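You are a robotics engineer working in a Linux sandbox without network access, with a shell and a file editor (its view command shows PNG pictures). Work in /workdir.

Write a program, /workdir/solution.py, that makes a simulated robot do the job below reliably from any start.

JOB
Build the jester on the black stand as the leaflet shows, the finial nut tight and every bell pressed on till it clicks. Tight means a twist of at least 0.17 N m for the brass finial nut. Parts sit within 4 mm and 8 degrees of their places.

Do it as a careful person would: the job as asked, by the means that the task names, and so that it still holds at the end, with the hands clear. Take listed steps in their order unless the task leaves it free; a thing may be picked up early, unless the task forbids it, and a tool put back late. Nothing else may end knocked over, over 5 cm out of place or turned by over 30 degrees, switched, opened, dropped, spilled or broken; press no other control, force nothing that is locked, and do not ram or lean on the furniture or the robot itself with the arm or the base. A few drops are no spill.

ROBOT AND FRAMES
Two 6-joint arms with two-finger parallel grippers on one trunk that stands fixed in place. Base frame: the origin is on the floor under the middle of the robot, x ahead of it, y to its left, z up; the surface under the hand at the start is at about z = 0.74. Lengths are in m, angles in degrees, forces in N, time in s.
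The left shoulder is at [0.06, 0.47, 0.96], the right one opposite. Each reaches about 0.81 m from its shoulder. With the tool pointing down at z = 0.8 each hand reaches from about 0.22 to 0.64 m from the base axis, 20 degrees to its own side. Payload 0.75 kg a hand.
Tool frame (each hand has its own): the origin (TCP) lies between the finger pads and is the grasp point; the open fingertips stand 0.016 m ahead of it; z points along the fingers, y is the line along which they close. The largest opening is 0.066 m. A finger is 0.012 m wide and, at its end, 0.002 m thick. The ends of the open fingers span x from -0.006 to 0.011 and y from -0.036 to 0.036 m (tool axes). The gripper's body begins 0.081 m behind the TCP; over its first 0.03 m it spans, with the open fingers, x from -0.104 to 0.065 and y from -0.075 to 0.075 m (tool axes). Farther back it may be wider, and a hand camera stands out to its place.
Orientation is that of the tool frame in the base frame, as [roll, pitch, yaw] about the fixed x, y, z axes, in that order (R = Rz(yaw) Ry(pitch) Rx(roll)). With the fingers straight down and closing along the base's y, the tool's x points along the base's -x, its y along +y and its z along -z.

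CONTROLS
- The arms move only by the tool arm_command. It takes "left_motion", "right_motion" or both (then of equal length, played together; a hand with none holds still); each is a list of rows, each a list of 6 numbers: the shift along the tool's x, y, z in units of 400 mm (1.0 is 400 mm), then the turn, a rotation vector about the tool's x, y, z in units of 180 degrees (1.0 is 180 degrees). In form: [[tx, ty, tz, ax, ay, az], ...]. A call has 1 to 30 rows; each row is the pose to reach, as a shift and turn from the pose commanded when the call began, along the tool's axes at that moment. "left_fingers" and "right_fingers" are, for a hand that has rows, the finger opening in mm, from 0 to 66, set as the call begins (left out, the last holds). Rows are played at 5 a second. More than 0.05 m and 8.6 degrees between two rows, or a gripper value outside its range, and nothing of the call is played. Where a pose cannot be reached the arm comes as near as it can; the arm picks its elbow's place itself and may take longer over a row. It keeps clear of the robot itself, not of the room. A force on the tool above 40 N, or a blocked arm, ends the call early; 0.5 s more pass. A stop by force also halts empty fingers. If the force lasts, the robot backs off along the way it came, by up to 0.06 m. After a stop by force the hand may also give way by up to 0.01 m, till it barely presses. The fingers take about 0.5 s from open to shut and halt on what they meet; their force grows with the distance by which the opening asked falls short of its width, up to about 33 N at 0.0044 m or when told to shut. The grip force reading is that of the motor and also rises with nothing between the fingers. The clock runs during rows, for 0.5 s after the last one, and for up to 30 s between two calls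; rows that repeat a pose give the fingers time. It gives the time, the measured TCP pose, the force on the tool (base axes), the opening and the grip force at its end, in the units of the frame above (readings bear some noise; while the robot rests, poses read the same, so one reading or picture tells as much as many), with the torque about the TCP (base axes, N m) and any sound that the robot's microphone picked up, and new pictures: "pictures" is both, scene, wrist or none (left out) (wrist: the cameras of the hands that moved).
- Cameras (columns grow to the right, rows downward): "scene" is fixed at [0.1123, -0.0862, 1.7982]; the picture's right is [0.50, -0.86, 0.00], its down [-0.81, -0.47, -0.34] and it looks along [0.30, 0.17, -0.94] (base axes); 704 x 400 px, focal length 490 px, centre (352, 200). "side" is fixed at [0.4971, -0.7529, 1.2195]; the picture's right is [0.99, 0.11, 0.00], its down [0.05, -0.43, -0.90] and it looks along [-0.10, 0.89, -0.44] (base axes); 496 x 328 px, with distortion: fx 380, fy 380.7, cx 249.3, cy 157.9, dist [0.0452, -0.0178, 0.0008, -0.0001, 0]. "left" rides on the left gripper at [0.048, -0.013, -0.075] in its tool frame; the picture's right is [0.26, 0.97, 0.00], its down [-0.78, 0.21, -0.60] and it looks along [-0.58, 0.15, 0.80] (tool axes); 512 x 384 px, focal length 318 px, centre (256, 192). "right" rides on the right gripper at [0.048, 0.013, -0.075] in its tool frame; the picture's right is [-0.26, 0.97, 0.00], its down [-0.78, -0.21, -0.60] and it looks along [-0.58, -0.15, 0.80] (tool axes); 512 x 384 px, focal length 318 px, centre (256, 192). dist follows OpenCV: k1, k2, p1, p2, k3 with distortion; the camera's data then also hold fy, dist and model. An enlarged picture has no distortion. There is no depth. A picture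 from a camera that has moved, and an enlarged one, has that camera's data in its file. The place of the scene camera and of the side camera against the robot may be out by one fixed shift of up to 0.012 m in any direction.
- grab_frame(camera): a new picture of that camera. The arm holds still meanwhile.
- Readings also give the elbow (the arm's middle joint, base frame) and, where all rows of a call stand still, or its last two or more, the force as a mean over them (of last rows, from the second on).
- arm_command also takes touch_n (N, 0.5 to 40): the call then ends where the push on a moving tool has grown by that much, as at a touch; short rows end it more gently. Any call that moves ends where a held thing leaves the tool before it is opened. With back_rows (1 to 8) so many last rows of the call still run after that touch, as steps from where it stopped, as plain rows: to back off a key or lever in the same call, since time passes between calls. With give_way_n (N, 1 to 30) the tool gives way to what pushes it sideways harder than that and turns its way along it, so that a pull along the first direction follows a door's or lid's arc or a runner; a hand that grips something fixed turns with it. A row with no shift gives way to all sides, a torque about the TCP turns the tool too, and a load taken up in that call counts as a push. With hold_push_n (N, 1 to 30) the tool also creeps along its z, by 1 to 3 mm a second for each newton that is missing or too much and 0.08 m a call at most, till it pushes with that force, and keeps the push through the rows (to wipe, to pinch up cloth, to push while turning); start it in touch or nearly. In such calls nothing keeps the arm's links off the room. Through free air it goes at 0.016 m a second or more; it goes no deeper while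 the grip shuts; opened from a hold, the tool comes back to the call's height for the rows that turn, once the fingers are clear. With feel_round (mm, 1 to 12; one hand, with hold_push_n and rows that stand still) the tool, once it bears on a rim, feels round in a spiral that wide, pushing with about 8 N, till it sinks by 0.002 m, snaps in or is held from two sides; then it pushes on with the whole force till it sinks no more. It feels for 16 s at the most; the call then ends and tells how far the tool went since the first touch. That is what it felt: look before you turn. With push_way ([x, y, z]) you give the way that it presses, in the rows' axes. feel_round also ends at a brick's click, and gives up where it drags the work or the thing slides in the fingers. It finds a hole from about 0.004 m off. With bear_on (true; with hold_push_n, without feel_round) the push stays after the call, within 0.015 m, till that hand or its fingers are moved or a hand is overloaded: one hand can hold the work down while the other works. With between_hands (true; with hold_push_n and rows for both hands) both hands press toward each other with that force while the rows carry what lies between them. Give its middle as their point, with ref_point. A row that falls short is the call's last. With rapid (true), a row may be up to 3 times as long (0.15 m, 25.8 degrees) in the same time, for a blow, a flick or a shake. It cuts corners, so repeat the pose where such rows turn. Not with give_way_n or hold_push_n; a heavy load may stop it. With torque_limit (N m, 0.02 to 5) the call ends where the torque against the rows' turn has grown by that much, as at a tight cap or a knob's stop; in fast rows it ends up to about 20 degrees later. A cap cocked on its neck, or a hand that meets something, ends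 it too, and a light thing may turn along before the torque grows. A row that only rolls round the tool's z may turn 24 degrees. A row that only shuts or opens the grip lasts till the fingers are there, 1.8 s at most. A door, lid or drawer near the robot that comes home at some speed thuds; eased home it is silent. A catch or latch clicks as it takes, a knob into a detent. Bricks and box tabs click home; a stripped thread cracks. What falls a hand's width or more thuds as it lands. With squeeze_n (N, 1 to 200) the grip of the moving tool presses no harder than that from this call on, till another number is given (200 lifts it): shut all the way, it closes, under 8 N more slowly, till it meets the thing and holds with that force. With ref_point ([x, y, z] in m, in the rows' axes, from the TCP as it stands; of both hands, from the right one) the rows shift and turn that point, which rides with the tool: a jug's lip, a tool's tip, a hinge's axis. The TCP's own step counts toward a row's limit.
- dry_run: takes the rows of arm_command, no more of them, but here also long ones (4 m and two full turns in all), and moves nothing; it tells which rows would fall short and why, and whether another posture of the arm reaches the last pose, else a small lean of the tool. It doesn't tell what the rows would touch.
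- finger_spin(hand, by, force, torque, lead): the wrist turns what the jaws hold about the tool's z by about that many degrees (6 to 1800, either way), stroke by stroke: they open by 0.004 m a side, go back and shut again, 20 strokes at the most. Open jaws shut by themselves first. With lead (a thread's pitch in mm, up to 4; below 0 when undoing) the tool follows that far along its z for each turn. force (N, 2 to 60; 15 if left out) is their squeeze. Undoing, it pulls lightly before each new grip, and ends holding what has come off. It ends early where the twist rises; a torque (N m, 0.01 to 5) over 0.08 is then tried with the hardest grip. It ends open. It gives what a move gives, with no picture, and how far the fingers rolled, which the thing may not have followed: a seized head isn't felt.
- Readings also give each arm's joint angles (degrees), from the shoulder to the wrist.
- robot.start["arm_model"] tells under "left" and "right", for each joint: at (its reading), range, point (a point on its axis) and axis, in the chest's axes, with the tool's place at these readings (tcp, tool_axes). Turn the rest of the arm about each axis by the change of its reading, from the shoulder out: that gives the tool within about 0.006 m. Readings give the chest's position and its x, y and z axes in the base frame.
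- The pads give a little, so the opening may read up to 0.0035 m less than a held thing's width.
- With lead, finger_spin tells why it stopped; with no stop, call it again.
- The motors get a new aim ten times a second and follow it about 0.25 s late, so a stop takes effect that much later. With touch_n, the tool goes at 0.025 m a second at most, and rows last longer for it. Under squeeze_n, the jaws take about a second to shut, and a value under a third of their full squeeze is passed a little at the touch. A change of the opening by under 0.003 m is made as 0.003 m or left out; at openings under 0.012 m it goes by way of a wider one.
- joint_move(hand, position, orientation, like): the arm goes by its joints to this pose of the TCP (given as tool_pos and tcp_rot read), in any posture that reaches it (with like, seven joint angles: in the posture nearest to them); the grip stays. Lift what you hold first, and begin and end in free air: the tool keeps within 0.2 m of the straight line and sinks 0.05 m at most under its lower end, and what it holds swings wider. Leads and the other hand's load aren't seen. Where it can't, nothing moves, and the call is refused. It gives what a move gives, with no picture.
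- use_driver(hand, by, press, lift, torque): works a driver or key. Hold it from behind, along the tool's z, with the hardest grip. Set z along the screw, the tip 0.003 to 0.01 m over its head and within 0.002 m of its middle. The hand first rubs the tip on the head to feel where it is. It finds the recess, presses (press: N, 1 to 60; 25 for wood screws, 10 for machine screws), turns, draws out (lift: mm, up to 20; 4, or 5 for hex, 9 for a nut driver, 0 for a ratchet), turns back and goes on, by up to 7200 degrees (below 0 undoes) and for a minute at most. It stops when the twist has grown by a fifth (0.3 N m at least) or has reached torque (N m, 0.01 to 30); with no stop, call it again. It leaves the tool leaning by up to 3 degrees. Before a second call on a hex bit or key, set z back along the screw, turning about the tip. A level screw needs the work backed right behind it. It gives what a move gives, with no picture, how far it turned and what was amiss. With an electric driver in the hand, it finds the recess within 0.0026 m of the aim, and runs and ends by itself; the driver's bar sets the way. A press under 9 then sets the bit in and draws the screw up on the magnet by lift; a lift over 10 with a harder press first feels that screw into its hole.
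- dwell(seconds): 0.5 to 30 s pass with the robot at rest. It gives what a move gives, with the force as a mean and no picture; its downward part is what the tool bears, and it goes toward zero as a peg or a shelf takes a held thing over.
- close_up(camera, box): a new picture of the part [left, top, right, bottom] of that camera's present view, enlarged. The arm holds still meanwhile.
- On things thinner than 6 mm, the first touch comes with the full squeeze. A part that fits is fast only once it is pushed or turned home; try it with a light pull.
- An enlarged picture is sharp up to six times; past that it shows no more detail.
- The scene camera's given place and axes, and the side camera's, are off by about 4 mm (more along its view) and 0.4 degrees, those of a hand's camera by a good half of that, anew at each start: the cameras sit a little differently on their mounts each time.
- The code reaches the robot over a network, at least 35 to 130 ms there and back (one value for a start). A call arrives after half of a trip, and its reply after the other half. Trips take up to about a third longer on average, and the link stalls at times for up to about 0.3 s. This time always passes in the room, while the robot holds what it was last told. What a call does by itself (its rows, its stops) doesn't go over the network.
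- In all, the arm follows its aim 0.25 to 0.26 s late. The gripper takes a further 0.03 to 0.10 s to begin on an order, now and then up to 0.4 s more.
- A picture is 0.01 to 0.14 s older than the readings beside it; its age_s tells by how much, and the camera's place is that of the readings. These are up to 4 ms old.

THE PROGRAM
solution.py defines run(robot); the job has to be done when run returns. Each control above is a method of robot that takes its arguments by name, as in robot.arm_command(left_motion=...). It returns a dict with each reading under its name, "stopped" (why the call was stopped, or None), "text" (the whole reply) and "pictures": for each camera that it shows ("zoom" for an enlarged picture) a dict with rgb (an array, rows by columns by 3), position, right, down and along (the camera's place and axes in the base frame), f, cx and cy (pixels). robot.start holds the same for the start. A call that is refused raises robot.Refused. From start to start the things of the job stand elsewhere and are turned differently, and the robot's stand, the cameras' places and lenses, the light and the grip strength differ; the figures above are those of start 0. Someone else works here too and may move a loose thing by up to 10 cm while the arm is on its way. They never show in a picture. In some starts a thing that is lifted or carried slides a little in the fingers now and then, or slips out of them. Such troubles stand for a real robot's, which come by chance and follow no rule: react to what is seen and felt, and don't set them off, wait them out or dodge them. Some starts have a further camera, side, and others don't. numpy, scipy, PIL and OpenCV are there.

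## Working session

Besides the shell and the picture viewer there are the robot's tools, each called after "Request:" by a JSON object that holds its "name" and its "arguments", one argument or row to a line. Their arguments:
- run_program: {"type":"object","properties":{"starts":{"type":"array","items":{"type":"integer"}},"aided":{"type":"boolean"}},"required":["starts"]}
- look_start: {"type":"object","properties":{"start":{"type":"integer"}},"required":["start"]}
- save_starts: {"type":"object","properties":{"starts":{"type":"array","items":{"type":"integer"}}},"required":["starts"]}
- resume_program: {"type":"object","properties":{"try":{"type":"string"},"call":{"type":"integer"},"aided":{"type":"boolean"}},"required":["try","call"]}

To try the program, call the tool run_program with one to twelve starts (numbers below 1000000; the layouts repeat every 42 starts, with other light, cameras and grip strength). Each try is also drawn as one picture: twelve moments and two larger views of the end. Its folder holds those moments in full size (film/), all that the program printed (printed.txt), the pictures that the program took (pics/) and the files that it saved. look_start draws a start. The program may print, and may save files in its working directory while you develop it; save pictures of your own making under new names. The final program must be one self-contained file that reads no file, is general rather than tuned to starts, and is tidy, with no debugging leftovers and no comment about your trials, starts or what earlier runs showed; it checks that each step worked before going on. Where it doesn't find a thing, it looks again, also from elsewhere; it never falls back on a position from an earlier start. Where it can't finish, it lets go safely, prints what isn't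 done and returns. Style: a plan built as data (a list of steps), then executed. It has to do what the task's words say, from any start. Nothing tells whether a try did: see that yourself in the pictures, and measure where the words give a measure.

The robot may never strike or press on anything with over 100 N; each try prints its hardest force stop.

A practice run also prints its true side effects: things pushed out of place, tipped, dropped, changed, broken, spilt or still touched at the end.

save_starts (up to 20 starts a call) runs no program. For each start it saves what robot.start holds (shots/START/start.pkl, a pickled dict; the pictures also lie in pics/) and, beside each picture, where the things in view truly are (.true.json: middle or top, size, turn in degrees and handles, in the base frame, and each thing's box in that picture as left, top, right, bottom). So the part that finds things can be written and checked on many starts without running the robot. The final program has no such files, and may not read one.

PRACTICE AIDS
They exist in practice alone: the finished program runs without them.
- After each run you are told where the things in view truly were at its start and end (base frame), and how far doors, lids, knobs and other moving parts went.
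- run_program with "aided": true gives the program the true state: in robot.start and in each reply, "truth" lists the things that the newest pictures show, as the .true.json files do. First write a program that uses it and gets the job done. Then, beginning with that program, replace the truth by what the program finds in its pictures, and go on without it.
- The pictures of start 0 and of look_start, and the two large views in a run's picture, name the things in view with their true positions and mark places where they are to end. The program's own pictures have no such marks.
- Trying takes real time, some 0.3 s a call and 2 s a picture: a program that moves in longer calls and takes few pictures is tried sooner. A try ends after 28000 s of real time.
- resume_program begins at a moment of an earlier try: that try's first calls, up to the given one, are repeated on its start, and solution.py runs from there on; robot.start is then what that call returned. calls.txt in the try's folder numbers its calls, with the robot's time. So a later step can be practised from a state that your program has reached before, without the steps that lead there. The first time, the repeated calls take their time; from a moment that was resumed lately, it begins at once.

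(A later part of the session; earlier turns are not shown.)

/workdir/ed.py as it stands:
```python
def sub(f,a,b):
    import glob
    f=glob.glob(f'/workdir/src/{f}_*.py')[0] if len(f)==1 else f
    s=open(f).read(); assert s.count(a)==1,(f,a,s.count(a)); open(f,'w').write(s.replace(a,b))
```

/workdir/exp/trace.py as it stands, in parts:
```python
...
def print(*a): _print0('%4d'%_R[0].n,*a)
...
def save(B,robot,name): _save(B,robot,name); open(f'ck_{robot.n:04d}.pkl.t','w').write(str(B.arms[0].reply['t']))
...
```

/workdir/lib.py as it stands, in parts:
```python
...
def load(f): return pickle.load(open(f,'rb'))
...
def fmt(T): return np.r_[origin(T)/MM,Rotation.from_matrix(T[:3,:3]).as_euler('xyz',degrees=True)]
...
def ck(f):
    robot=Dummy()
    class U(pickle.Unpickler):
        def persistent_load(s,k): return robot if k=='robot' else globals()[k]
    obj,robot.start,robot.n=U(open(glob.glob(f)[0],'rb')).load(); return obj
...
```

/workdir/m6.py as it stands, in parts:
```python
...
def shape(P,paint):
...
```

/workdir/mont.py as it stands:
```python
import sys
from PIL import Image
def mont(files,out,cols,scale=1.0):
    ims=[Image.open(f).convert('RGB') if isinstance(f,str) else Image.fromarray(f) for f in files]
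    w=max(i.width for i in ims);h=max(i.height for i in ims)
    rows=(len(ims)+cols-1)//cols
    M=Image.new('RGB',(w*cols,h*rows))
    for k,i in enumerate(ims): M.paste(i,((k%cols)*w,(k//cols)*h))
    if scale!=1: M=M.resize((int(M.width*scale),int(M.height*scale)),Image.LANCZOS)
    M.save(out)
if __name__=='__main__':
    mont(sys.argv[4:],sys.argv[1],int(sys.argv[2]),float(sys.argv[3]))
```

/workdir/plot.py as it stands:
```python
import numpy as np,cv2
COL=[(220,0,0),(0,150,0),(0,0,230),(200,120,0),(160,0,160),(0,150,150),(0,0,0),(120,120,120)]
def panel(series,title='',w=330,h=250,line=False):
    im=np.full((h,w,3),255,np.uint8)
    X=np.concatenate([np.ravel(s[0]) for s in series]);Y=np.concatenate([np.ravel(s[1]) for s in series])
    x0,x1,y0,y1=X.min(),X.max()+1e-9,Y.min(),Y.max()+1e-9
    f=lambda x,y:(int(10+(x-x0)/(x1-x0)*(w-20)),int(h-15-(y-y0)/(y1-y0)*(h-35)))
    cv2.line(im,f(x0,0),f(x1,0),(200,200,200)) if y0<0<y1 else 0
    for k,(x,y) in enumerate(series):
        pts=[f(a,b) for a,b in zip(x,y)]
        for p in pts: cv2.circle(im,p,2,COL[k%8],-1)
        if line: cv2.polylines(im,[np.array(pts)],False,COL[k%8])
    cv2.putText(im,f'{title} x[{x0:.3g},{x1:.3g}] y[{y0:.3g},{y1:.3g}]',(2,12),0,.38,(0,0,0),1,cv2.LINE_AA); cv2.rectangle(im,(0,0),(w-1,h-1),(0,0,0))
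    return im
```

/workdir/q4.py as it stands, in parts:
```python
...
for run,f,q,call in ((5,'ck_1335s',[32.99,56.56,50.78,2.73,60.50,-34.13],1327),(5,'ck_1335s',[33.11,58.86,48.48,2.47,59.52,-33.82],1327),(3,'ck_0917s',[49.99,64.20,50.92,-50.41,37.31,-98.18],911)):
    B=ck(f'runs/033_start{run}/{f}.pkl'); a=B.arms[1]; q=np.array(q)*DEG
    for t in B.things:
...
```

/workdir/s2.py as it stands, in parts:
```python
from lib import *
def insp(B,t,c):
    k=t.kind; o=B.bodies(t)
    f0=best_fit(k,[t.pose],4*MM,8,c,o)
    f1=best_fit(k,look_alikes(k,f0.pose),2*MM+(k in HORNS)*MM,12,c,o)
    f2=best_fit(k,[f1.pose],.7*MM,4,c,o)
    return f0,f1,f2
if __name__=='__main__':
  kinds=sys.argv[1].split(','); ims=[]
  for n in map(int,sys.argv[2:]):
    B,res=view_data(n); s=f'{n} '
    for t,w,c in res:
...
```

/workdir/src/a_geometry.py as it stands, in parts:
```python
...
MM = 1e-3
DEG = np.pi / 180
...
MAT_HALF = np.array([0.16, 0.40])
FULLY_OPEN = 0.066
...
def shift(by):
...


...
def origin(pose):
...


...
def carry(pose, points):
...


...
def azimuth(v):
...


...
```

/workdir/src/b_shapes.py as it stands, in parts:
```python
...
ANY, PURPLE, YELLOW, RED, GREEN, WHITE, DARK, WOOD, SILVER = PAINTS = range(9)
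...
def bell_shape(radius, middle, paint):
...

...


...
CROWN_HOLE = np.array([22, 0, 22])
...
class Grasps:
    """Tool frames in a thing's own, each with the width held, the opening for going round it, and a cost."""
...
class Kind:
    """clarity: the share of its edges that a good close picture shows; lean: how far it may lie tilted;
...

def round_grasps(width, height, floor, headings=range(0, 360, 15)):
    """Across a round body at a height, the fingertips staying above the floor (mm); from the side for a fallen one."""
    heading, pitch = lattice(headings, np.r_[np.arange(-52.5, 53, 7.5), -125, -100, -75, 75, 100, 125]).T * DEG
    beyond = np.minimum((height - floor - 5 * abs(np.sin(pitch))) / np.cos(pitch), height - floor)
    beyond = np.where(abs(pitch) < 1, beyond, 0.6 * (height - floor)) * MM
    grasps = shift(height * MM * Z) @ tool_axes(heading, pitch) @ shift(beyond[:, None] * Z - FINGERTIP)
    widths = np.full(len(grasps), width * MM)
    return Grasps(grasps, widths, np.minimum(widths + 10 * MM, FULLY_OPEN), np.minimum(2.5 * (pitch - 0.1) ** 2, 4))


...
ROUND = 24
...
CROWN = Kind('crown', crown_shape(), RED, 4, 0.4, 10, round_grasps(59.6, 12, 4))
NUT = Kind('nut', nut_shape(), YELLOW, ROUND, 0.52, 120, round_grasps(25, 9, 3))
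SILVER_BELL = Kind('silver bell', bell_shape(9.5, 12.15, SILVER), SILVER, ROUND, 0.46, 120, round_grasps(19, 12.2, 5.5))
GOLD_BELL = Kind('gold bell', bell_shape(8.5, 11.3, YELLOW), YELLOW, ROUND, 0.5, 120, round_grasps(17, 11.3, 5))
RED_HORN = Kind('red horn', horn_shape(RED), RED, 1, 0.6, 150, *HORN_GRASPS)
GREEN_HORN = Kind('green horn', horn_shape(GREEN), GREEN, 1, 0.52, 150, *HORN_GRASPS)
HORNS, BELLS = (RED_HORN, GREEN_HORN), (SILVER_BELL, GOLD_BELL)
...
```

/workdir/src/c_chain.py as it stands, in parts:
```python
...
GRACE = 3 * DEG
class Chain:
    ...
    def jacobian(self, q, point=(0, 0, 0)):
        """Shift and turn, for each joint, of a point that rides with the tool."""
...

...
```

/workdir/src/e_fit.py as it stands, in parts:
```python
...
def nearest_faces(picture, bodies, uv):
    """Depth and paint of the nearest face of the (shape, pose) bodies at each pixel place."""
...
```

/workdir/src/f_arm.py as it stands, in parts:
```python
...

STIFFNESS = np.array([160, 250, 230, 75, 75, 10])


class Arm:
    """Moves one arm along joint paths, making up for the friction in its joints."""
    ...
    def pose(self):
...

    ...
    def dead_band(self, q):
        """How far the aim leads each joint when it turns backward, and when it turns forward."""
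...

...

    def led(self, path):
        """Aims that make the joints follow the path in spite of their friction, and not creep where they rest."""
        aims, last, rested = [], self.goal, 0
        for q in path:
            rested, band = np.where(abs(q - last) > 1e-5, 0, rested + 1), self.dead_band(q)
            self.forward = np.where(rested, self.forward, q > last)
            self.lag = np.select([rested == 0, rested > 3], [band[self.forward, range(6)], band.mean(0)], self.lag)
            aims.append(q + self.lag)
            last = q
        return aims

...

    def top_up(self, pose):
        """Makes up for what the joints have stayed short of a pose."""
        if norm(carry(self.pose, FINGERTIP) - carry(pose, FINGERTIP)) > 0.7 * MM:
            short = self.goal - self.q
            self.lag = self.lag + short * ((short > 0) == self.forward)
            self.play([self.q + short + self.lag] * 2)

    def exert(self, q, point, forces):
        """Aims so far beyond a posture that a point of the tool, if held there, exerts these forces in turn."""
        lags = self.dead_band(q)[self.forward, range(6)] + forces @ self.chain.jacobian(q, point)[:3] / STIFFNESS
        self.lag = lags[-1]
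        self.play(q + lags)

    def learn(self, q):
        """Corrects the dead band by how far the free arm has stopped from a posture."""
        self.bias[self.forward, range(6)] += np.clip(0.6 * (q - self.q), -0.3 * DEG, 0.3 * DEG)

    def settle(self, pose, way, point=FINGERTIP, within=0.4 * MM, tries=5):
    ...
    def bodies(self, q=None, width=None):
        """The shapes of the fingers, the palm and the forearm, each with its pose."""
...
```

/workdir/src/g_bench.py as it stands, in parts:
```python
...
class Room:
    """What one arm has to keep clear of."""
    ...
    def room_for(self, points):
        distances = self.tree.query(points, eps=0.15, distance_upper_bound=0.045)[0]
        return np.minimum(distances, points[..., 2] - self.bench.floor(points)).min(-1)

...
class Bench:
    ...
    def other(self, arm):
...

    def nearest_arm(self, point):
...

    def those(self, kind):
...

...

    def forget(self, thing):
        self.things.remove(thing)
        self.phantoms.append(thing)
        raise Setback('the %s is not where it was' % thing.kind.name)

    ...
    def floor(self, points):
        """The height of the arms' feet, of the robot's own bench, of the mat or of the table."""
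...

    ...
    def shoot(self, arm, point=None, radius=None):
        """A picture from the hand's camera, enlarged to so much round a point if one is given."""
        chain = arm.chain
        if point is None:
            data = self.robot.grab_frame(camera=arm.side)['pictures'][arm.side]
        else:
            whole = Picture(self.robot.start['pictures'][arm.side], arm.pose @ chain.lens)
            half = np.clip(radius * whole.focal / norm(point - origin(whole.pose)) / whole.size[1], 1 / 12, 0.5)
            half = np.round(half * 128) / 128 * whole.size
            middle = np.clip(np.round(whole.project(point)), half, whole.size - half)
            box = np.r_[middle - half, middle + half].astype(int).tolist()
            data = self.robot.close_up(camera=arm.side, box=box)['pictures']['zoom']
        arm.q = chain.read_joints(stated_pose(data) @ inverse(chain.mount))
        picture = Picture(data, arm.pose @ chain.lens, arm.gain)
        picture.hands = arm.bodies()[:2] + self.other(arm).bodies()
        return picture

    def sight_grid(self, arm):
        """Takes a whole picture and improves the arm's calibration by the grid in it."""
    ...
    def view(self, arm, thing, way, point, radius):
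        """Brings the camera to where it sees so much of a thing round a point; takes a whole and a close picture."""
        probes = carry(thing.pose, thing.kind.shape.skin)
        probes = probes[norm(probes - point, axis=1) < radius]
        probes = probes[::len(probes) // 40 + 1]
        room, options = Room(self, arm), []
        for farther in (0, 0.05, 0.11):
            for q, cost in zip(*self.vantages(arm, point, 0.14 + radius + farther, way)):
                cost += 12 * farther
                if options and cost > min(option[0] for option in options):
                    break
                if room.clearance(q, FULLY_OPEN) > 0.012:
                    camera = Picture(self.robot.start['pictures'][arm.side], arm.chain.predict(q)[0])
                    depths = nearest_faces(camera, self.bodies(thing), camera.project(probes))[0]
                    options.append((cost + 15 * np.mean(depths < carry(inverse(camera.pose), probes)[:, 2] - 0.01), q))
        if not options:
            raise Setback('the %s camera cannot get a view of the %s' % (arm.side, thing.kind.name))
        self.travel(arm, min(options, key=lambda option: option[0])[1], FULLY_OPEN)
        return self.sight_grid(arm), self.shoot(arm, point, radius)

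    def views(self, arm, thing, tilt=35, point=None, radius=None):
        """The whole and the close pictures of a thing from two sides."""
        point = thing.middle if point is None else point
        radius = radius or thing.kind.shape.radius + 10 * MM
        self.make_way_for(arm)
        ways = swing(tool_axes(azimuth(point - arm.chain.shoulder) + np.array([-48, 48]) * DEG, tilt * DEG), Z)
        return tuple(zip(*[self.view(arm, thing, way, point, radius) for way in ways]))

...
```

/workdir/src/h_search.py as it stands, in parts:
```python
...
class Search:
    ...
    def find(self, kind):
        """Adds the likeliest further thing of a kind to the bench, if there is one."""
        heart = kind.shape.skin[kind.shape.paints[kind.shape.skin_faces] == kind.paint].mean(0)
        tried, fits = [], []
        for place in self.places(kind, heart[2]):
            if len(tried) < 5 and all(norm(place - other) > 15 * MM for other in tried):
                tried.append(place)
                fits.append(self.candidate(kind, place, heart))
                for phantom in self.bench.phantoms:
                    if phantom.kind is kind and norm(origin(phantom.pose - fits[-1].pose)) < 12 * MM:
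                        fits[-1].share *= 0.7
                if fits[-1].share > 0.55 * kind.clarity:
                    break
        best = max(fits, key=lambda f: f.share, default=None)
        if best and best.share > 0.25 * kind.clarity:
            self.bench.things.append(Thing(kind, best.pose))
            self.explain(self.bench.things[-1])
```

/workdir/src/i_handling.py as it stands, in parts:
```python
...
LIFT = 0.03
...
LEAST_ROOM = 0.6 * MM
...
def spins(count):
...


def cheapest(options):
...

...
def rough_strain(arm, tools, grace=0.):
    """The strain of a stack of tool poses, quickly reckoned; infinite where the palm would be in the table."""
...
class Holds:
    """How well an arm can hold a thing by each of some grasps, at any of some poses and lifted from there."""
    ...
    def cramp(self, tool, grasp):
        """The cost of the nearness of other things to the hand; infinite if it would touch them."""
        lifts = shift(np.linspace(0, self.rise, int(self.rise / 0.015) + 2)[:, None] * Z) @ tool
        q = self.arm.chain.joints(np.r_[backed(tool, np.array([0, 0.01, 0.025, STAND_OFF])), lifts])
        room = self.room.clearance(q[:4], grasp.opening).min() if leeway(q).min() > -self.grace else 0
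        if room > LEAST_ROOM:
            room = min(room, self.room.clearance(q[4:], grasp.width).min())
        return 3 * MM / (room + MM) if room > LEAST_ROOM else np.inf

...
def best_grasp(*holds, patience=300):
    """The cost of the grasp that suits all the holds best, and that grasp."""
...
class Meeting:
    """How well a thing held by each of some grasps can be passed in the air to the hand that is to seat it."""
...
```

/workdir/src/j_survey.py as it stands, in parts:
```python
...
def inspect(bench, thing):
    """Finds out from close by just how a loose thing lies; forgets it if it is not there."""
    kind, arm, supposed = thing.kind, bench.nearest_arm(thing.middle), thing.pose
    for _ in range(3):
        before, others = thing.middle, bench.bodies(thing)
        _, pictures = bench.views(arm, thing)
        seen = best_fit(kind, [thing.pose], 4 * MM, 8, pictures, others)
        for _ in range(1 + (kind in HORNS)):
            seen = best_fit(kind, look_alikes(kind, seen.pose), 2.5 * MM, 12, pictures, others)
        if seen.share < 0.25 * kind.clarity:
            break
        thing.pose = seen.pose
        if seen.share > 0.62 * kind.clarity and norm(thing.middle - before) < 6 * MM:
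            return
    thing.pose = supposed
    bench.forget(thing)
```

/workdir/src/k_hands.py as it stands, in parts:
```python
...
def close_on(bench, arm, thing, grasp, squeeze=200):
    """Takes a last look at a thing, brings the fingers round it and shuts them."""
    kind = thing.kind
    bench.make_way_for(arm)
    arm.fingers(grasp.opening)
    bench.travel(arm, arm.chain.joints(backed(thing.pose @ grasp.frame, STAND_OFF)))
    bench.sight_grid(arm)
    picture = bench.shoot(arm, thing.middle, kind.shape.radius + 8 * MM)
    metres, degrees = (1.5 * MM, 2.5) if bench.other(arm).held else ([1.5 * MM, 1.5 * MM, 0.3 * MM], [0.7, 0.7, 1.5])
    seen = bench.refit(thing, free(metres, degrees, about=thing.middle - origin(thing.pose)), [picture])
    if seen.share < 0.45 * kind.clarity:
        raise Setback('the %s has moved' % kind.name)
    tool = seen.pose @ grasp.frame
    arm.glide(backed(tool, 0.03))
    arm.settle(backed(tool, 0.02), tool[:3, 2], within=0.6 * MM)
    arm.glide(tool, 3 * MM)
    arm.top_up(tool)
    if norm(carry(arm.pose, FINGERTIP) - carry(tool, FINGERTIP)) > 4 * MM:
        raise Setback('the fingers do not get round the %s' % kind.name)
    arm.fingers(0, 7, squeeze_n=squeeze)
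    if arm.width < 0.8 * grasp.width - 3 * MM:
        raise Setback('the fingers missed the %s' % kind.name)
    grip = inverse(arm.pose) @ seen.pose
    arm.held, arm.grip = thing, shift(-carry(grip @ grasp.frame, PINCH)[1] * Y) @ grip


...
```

View /workdir/v/a.png

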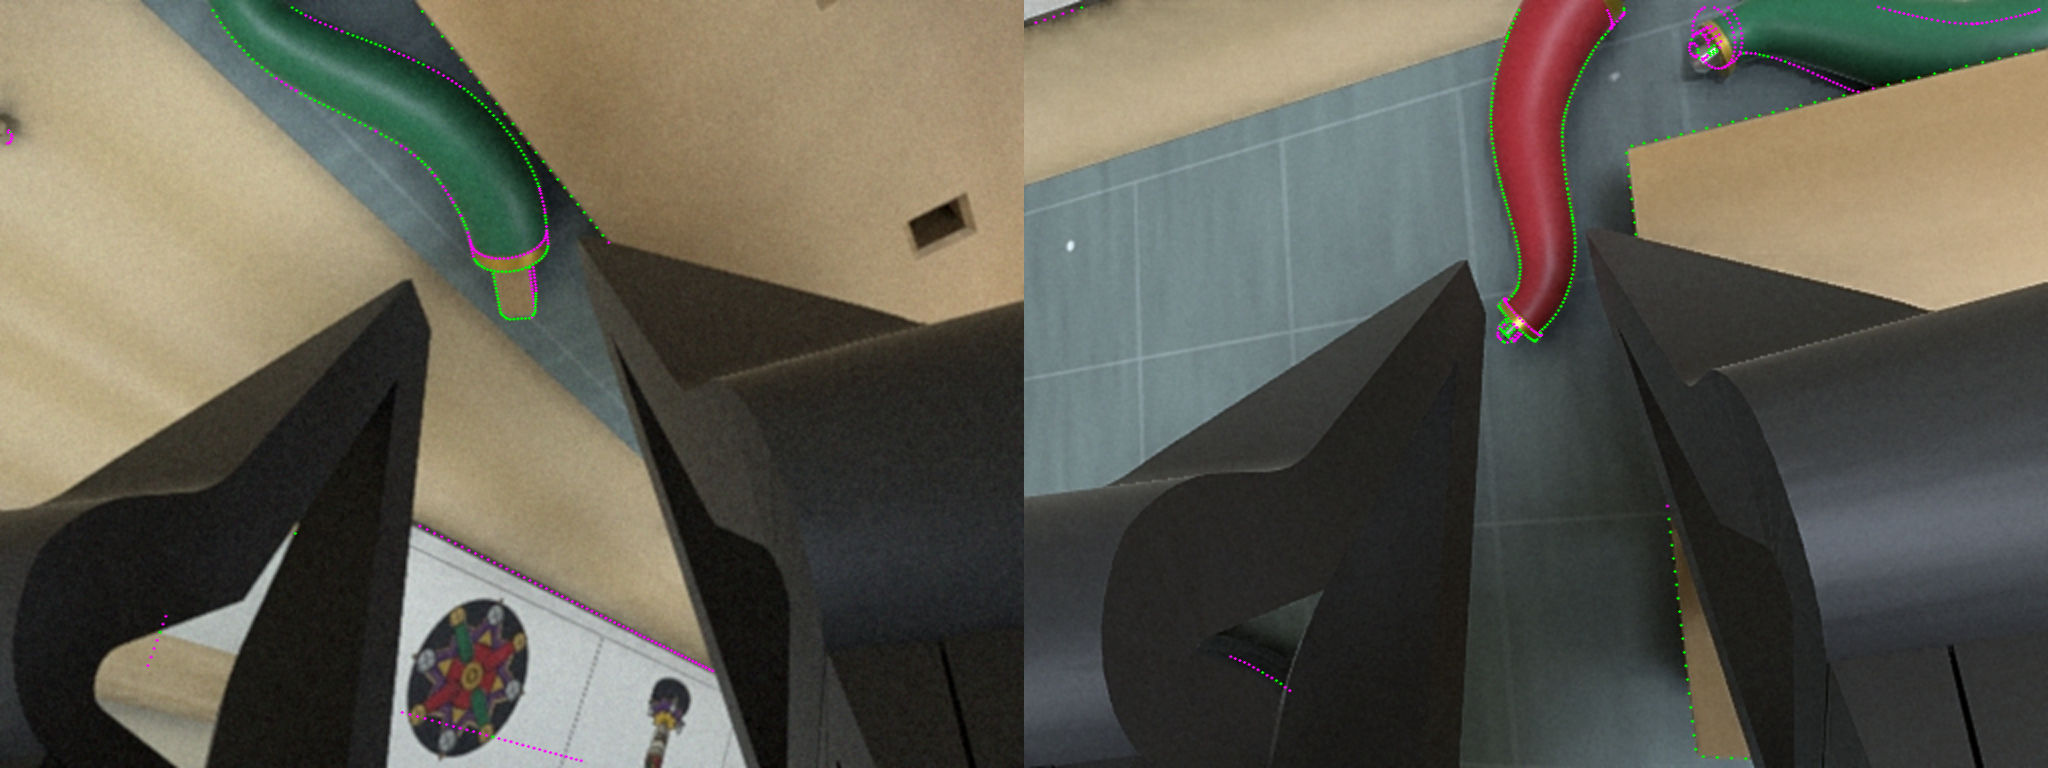

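```bash
cd /workdir && cp -r src src_033 && cat > e1.py <<'E'
from ed import sub
import re
# ---- arm
sub('f','''    def led(self, path):
        """Aims that make the joints follow the path in spite of their friction, and not creep where they rest."""''',
'''    def load(self, point, forces):
        """How far the aim has to lead the joints for a point of the tool to exert these forces."""
        return forces @ self.chain.jacobian(self.q, point)[:3] / STIFFNESS

    def led(self, path, load=0.):
        """Aims that make the joints follow the path in spite of their friction, and not creep where they rest."""''')
sub('f','rested + 1), self.dead_band(q)\n','rested + 1), self.dead_band(q) + load\n')
s=open('src/f_arm.py').read()
s=s[:s.index('    def top_up')]+s[s.index('    def exert'):]
open('src/f_arm.py','w').write(s)
sub('f','forces @ self.chain.jacobian(q, point)[:3] / STIFFNESS\n        self.lag','self.load(point, forces)\n        self.lag')
sub('f','''        self.bias[self.forward, range(6)] += np.clip(0.6 * (q - self.q), -0.3 * DEG, 0.3 * DEG)
''','''        self.bias[self.forward, range(6)] += np.clip(LEARNING * (q - self.q), -0.3 * DEG, 0.3 * DEG)
        self.bias = np.clip(self.bias, -LARGEST_BIAS, LARGEST_BIAS)
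''')
sub('f','''75, 75, 10])
''','''75, 75, 10])
LEARNING = np.array([0.45, 0.6, 0.6, 0.4, 0.4, 0.3])
LARGEST_BIAS = np.array([0.2, 1.2, 1, 0.45, 0.45, 0.45]) * DEG
''')
# ---- bench
sub('g','''        return np.minimum(distances, points[..., 2] - self.bench.floor(points)).min(-1)''',
'''        return np.minimum(distances, points[..., 2] - self.bench.floor(points) + MM).min(-1)''')
sub('g','''        """Brings the camera to where it sees so much of a thing round a point; takes a whole and a close picture."""''',
'''        """Brings the camera to where it sees so much of a thing round a point; takes a whole picture."""''')
sub('g','''        room, options = Room(self, arm), []
''','''        room, margin, options = Room(self, arm), 0.028 if self.other(arm).held else 0.012, []
        screens = self.bodies(thing) + self.other(arm).bodies()
''')
sub('g','FULLY_OPEN) > 0.012:','FULLY_OPEN) > margin:')
sub('g','nearest_faces(camera, self.bodies(thing), camera','nearest_faces(camera, screens, camera')
sub('g','return self.sight_grid(arm), self.shoot(arm, point, radius)','return self.sight_grid(arm)')
sub('g','''        return tuple(zip(*[self.view(arm, thing, way, point, radius) for way in ways]))''',
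'''        return tuple(zip(*[(self.view(arm, thing, way, point, radius), self.shoot(arm, point, radius)) for way in ways]))''')
sub('g','''            data = self.robot.grab_frame(camera=arm.side)['pictures'][arm.side]
''','''            reply = self.robot.grab_frame(camera=arm.side)
''')
sub('g','''            data = self.robot.close_up(camera=arm.side, box=box)['pictures']['zoom']
''','''            reply = self.robot.close_up(camera=arm.side, box=box)
        data = reply['pictures'][arm.side if point is None else 'zoom']
        arm.heard += str(reply.get('heard', ''))
''')
sub('g','''    def forget(self, thing):''','''    def is_taken(self, point, *without):
        return any(norm(thing.middle - point) < 9 * MM for thing in self.things if thing not in without)

    def forget(self, thing):''')
# ---- search
sub('h','''                for phantom in self.bench.phantoms:''','''                fits[-1].share *= not self.bench.is_taken(carry(fits[-1].pose, kind.shape.middle))
                for phantom in self.bench.phantoms:''')
sub('j','''        if seen.share < 0.25 * kind.clarity:
''','''        if seen.share < 0.25 * kind.clarity or kind in BELLS and bench.is_taken(carry(seen.pose, kind.shape.middle), thing):
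''')
# ---- grasps
sub('i','return 3 * MM / (room + MM) if room > LEAST_ROOM else np.inf','return 0.2 + (3.5 * MM / room) ** 1.7 if room > LEAST_ROOM else np.inf')
sub('b','''def round_grasps(width, height, floor, headings=range(0, 360, 15)):''','''def round_grasps(width, height, floor, headings=range(0, 360, 15), lean_cost=2.5):''')
sub('b','''    return Grasps(grasps, widths, np.minimum(widths + 10 * MM, FULLY_OPEN), np.minimum(2.5 * (pitch - 0.1) ** 2, 4))''',
'''    return Grasps(grasps, widths, np.minimum(widths + 10 * MM, FULLY_OPEN), lean_cost * np.minimum((pitch - 0.1) ** 2, 1.6))''')
sub('b','''SILVER_BELL = Kind('silver bell', bell_shape(9.5, 12.15, SILVER), SILVER, ROUND, 0.46, 120, round_grasps(19, 12.2, 5.5))
GOLD_BELL = Kind('gold bell', bell_shape(8.5, 11.3, YELLOW), YELLOW, ROUND, 0.5, 120, round_grasps(17, 11.3, 5))''',
'''SILVER_BELL = Kind('silver bell', bell_shape(9.5, 12.15, SILVER), SILVER, ROUND, 0.46, 120,
                   round_grasps(19, 12.2, 5.5, lean_cost=6))
GOLD_BELL = Kind('gold bell', bell_shape(8.5, 11.3, YELLOW), YELLOW, ROUND, 0.5, 120,
                 round_grasps(17, 11.3, 5, lean_cost=6))''')
sub('k','    arm.top_up(tool)\n','')
E
python3 e1.py; cat p1.py; ls runs/033_start6/ck* runs/033_start2/ck* runs/033_start8/ck* | grep -v "\.t$" | tr '\n' ' ' | sed 's/runs\/033_start//g'
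```

```text
from lib import *
from s2 import insp
def scene(n):
    f=f'v/scene{n}.pkl'
    B,res=view_data(n); B.things=list(B.things)
    if not os.path.exists(f):
        for t,w,c in res:
            s=insp(B,t,c)[2]
            if s.share>.25: t.pose=s.pose
        pickle.dump([t.pose for t in B.things],open(f,'wb'))
    for t,p in zip(B.things,load(f)): t.pose=p; t.host=None
    return B
def opts(B,t,seats,rise):
    k=t.kind; t0=time.time()
    P={a:Holds(B,a,t,k.grasps,t.pose,LIFT) for a in B.arms}; Q={a:Holds(B,a,t,k.grasps,seats,rise) for a in B.arms}
    s=' '.join(n+' %.1f/%.1f'%tuple(best_grasp(*[h[a] for h in H])[0] for a in B.arms) for n,H in (('pick',[P]),('put',[Q]),('both',[P,Q])))+' %.0fs'%(time.time()-t0)
    if k in HORNS:
        t0=time.time(); s+=' meet %.1f/%.1f'%tuple(best_grasp(P[B.other(a)],Meeting(B,t,k.grasps,Q[a]),patience=50)[0] if P[B.other(a)].costs.min()<np.inf else np.inf for a in B.arms)+' %.0fs'%(time.time()-t0)
        t0=time.time(); c,g=cheapest([best_grasp(Holds(B,a,t,k.makeshifts,t.pose,LIFT)) for a in B.arms]); s+=' rough %.1f %.0fs'%(c,time.time()-t0)
        if g: T=t.pose@g.frame; s+=' own %.1f w %.0f/%.0f lean %.0f tilt %.0f'%(g.cost,g.width/MM,g.opening/MM,np.arccos(-T[2,2])/DEG,np.arcsin(abs(T[2,1]))/DEG)
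    return s
if __name__=='__main__':
  for n in map(int,sys.argv[1:]):
    B=scene(n); S=B.those(STAND)[0]; print(n,[norm((origin(S.pose)-a.chain.shoulder)[:2]).round(2) for a in B.arms])
    for k,z in ((RUFF,38),(FRILL,54),(HEAD,67),(CROWN,123),(NUT,145)): B.those(k)[0].pose=S.pose@shift(z*MM*Z)
    for t,p in zip(B.those(SILVER_BELL),RUFF_PINS): t.pose=S.pose@shift((p+38*Z)*MM)
    seats=S.pose@spins(4)@shift((CROWN_HOLE+123*Z)*MM); far=-norm(origin(seats)-B.arms[0].chain.shoulder,axis=1)
    for j in np.argsort(far):
        t=B.those(HORNS[j%2])[j//2]; print('  ',j,opts(B,t,seats[j],.03),flush=True); t.pose=seats[j]
2/ck_0061.pkl 2/ck_0128.pkl 2/ck_0183.pkl 2/ck_0232.pkl 2/ck_0286.pkl 2/ck_0313s.pkl 2/ck_0421s.pkl 2/ck_0457s.pkl 2/ck_0592s.pkl 2/ck_0717s.pkl 2/ck_0875s.pkl 2/ck_1022s.pkl 6/ck_0061.pkl 6/ck_0127.pkl 6/ck_0176.pkl 6/ck_0229.pkl 6/ck_0280.pkl 6/ck_0333s.pkl 6/ck_0405.pkl 6/ck_0468.pkl 6/ck_0534.pkl 6/ck_0563s.pkl 6/ck_0626.pkl 6/ck_0681.pkl 6/ck_0853.pkl 6/ck_0970s.pkl 6/ck_1139s.pkl 6/ck_1268s.pkl 6/ck_1427s.pkl 6/ck_1556s.pkl 6/ck_1759s.pkl 6/ck_1888s.pkl 8/ck_0061.pkl 8/ck_0127.pkl 8/ck_0179.pkl 8/ck_0229.pkl 8/ck_0277.pkl 8/ck_0306s.pkl 8/ck_0361.pkl 8/ck_0427.pkl 8/ck_0458s.pkl 8/ck_0539.pkl 8/ck_0601.pkl 8/ck_0660.pkl 8/ck_0920.pkl 8/ck_0988.pkl 8/ck_1144s.pkl 8/ck_1269s.pkl 8/ck_1274s.pkl 8/ck_1279s.pkl 8/ck_1380.pkl 8/ck_1391s.pkl 8/ck_1491.pkl 8/ck_1514s.pkl 8/ck_1517s.pkl 8/ck_1543s.pkl 8/ck_1555s.pkl 
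```

```bash
cd /workdir && cat > q5.py <<'E'
from lib import *
def opts(B,t,seats,rise):
    k=t.kind; t0=time.time()
    P={a:Holds(B,a,t,k.grasps,t.pose,LIFT) for a in B.arms}; Q={a:Holds(B,a,t,k.grasps,seats,rise) for a in B.arms}
    s=' '.join(n+' %.1f/%.1f'%tuple(best_grasp(*[h[a] for h in H])[0] for a in B.arms) for n,H in (('pick',[P]),('put',[Q]),('both',[P,Q])))
    s+=' meet %.1f/%.1f'%tuple(best_grasp(P[B.other(a)],Meeting(B,t,k.grasps,Q[a]),patience=50)[0] if P[B.other(a)].costs.min()<np.inf else np.inf for a in B.arms)
    c,g=cheapest([best_grasp(Holds(B,a,t,k.makeshifts,t.pose,LIFT)) for a in B.arms]); s+=' rough %.1f %.0fs'%(c,time.time()-t0)
    return s
if __name__=='__main__':
  for f in sys.argv[1:]:
    B=ck(f); B.setbacks=0; C=B.those(CROWN)[0]; print(f,fmt(C.pose))
    for j in range(4):
        seat=C.pose@spins(4)[j]@shift(CROWN_HOLE*MM)
        if any(t.host and norm(origin(t.pose-seat))<.005 for t in B.things): continue
        for t in B.those(HORNS[j%2]):
            if not t.host: print(j,'az %.0f'%(azimuth(seat[:3,0])/DEG),(t.middle/MM).round(),opts(B,t,seat,.034),flush=True)
E
python3 q5.py runs/033_start6/ck_0970s.pkl runs/033_start8/ck_1543s.pkl
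```

```text
runs/033_start6/ck_0970s.pkl [384.29  74.57 871.89  -0.17   0.05  90.03]
0 az 90 [ 606. -119.  756.] pick inf/4.3 put 0.9/0.9 both inf/16.5 meet 9.5/inf rough 2.9 5s
0 az 90 [336. 441. 758.] pick 1.9/inf put 0.9/0.9 both 3.3/inf meet inf/5.0 rough 1.7 2s
1 az -180 [556.  52. 756.] pick 3.3/inf put 0.9/1.2 both inf/inf meet inf/6.2 rough 2.8 1s
1 az -180 [ 613. -245.  756.] pick inf/4.2 put 0.9/1.2 both inf/6.6 meet 6.6/inf rough 2.6 3s
2 az -90 [ 606. -119.  756.] pick inf/4.3 put 0.7/1.4 both inf/inf meet 6.8/inf rough 2.9 4s
2 az -90 [336. 441. 758.] pick 1.9/inf put 0.7/1.4 both inf/inf meet inf/7.7 rough 1.7 3s
3 az 0 [556.  52. 756.] pick 3.3/inf put 0.8/1.0 both 12.4/inf meet inf/6.8 rough 2.8 2s
3 az 0 [ 613. -245.  756.] pick inf/4.2 put 0.8/1.0 both inf/inf meet 6.6/inf rough 2.6 4s
runs/033_start8/ck_1543s.pkl [453.44 -38.57 871.04  -0.61   0.34 -71.84]
3 az -162 [655. -68. 747.] pick inf/inf put 1.4/1.3 both inf/inf meet inf/inf rough inf 0s
```

```bash
cd /workdir && cat > q6.py <<'E'
from lib import *
import matplotlib; matplotlib.use('Agg')
E
python3 q6.py; sed -n 1,30p plot.py; cat > q6.py <<'E'
from lib import *
def top(B,extra=()):
    im=np.full((900,1000,3),255,np.uint8)
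    def P(p): return np.c_[500-p[:,1]*1000,850-p[:,0]*1000].astype(int)
    for t in B.things:
        s=carry(t.pose,t.kind.shape.skin); c={RED:(255,0,0),GREEN:(0,160,0)}.get(t.kind.paint,(150,150,150))
        for u in P(s): cv2.circle(im,tuple(map(int,u)),0,c)
    for sh,p in extra:
        for u in P(carry(p,sh.skin)): cv2.circle(im,tuple(map(int,u)),1,(0,0,255))
    cv2.polylines(im,[P(carry(B.mat,np.c_[MAT_HALF*[[1,1],[1,-1],[-1,-1],[-1,1]],[0]*4])).astype(np.int32)],True,(0,0,0))
    for a in B.arms: cv2.circle(im,tuple(map(int,P(a.chain.shoulder[None])[0])),6,(0,0,0))
    return im
if __name__=='__main__':
  ims=[]
  for f in ('runs/033_start8/ck_1543s.pkl','runs/033_start2/ck_0061.pkl'):
    B=ck(f); B.setbacks=0; ims.append(top(B))
    for t in B.things:
        if t.kind in HORNS and not t.host:
            a=B.nearest_arm(t.middle); g=t.kind.makeshifts; T=t.pose@g.frame
            h=Holds(B,a,t,g,t.pose,LIFT)
            print(f[9:15],t.kind.name,fmt(t.pose),'r %.3f'%norm((t.middle-a.chain.shoulder)[:2]),len(T),(rough_strain(a,T)<np.inf).sum(),(rough_strain(a,T,GRACE)<np.inf).sum(),(h.costs<np.inf).sum(),best_grasp(h)[0])
  print(a.chain.upper,a.chain.fore,a.chain.hand,a.chain.crook/DEG,a.chain.shoulder,B.robot.start['arm_model']['left']['range'])
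  Image.fromarray(np.hstack(ims)).save('v/a.png')
E
python3 q6.py
```

```text
import numpy as np,cv2
COL=[(220,0,0),(0,150,0),(0,0,230),(200,120,0),(160,0,160),(0,150,150),(0,0,0),(120,120,120)]
def panel(series,title='',w=330,h=250,line=False):
    im=np.full((h,w,3),255,np.uint8)
    X=np.concatenate([np.ravel(s[0]) for s in series]);Y=np.concatenate([np.ravel(s[1]) for s in series])
    x0,x1,y0,y1=X.min(),X.max()+1e-9,Y.min(),Y.max()+1e-9
    f=lambda x,y:(int(10+(x-x0)/(x1-x0)*(w-20)),int(h-15-(y-y0)/(y1-y0)*(h-35)))
    cv2.line(im,f(x0,0),f(x1,0),(200,200,200)) if y0<0<y1 else 0
    for k,(x,y) in enumerate(series):
        pts=[f(a,b) for a,b in zip(x,y)]
        for p in pts: cv2.circle(im,p,2,COL[k%8],-1)
        if line: cv2.polylines(im,[np.array(pts)],False,COL[k%8])
    cv2.putText(im,f'{title} x[{x0:.3g},{x1:.3g}] y[{y0:.3g},{y1:.3g}]',(2,12),0,.38,(0,0,0),1,cv2.LINE_AA); cv2.rectangle(im,(0,0),(w-1,h-1),(0,0,0))
    return im
start8 green horn [651.72 -97.19 748.68 -90.41   4.34  30.33] r 0.718 44056 114 256 14 inf
start2 red horn [ 672.02 -140.68  757.7   -88.91    6.36   42.01] r 0.707 44056 832 1097 135 11.458163720686027
start2 green horn [ 726.32 -205.81  747.78  -90.79   -0.46   80.64] r 0.707 44056 770 985 39 6.8318934369829005
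start2 red horn [697.61 -81.68 728.97 -22.77  25.95  91.84] r 0.752 44056 0 3 0 inf
start2 green horn [ 606.49 -418.58  745.84   81.4    10.89 -121.52] r 0.519 44056 5256 5729 2803 1.7772936303549778
0.3058996730956083 0.2999670148533002 0.19972208190382956 11.231590086207852 [ 0.06 -0.47  0.96] [[-175.0, 175.0], [-104.0, 70.0], [0.0, 0.0], [2.0, 178.0], [-175.0, 175.0], [-105.0, 126.0], [-175.0, 175.0]]Traceback (most recent call last):
  File "/workdir/q6.py", line 2, in <module>
    import matplotlib; matplotlib.use('Agg')
    ^^^^^^^^^^^^^^^^^
ModuleNotFoundError: No module named 'matplotlib'
```

View /workdir/v/a.png

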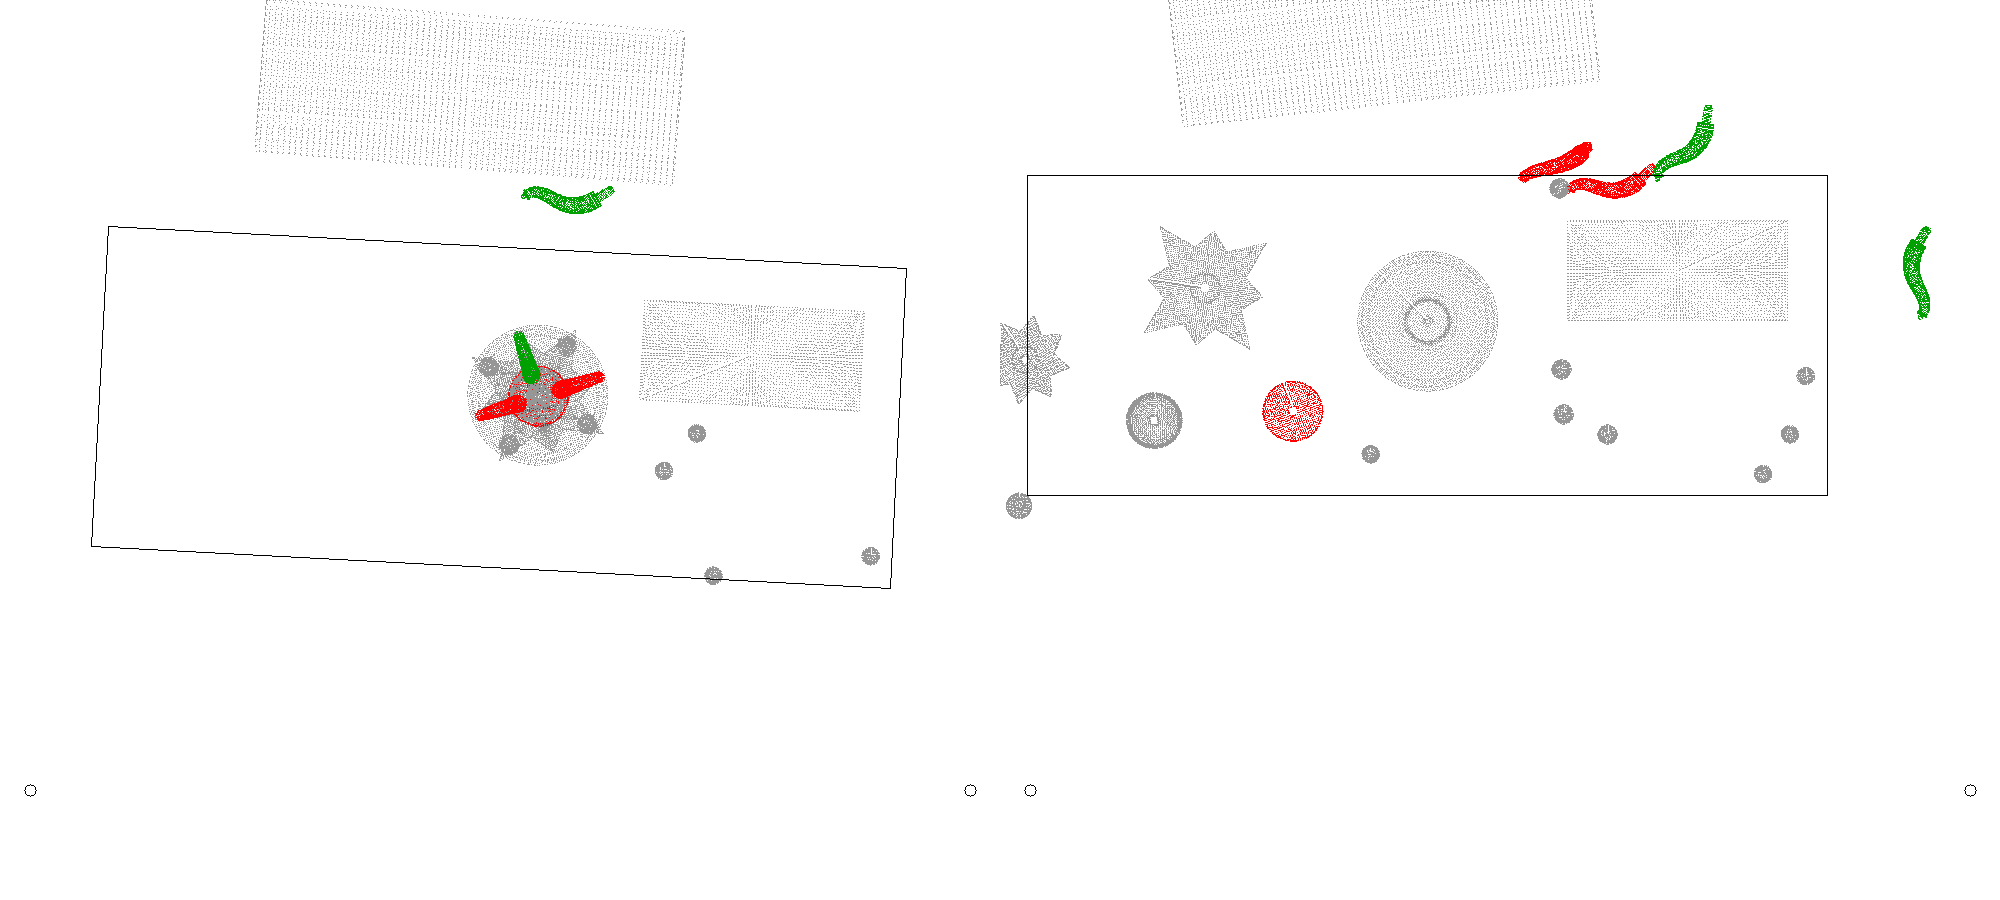

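```bash
cd /workdir && ls shots; cat > q7.py <<'E'
import glob,json,numpy as np,os
for n in sorted(map(int,os.listdir('shots'))):
    H={}
    for f in glob.glob(f'shots/{n}/**/*.true.json',recursive=True):
        d=json.load(open(f)); d=d if isinstance(d,list) else d.get('things',d)
        for t in d:
            if t['name'].endswith('horn'): c=t.get('centre') or t.get('middle'); H[tuple(c)]=t['name'][0]
    print(n,' '.join('%s(%.0f,%.0f,%.0f) r%.0f'%(v,*np.array(c)*1e3,1e3*np.hypot(c[0]-.06,abs(c[1])-.47)) for c,v in H.items()))
E
python3 q7.py
```

```text
0
1
10
11
12
13
14
15
16
17
18
19
2
3
4
5
6
7
8
9
0 r(549,-268,748) r529 g(539,-138,796) r583 r(601,-224,756) r594 g(627,-192,754) r631
1 r(502,-100,766) r576 g(631,-180,761) r640 r(632,-136,754) r662 g(663,-386,747) r609
2 r(668,-56,754) r736 g(694,-179,751) r698 r(660,-105,756) r702 g(565,-415,747) r508
3 r(513,-301,752) r483 g(590,-295,752) r558 r(586,-26,756) r688 g(589,-97,756) r647
4 r(585,-313,756) r548 g(522,-343,796) r479 r(568,-37,756) r667 g(580,-364,756) r531
5 r(575,46,756) r667 g(646,-252,747) r625 r(592,-106,761) r645 g(579,-153,756) r608
6 r(585,113,756) r635 g(604,-244,756) r589 r(597,-117,756) r643 g(547,54,756) r640
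7 r(522,-68,796) r612 g(576,-39,756) r672 r(592,28,753) r692 g(573,-163,756) r598
8 r(574,-150,756) r605 g(515,-357,771) r469 r(580,-258,756) r562 g(610,-68,753) r681
9 r(585,-167,756) r606 g(581,-95,756) r642 r(497,-373,747) r448 g(582,-276,756) r557
10 r(563,8,756) r683 g(637,-154,748) r658 r(599,-111,756) r648 g(573,-302,748) r540
11 r(630,-99,754) r680 g(631,-142,748) r659 r(528,-137,796) r574 g(605,-289,751) r574
12 r(589,-149,756) r619 g(612,-308,747) r575 r(583,-36,756) r680 g(542,-266,772) r523
13 r(519,-316,751) r484 g(548,72,756) r630 r(681,-139,747) r704 g(502,37,756) r619
14 r(592,-123,756) r635 g(546,-323,756) r508 r(602,-260,751) r581 g(546,-224,777) r545
15 r(651,-133,747) r680 g(565,-311,752) r529 r(574,-75,756) r648 g(546,-299,772) r515
16 r(575,58,756) r660 g(591,-164,756) r613 r(576,-52,757) r664 g(581,-230,748) r574
17 r(590,-83,756) r656 g(562,-382,748) r510 r(666,-234,753) r650 g(619,-273,771) r593
18 r(613,13,751) r717 g(585,-345,756) r540 r(513,-386,756) r461 g(579,-228,756) r573
19 r(562,149,756) r596 g(576,-258,756) r558 r(540,79,756) r619 g(621,-65,758) r692
```

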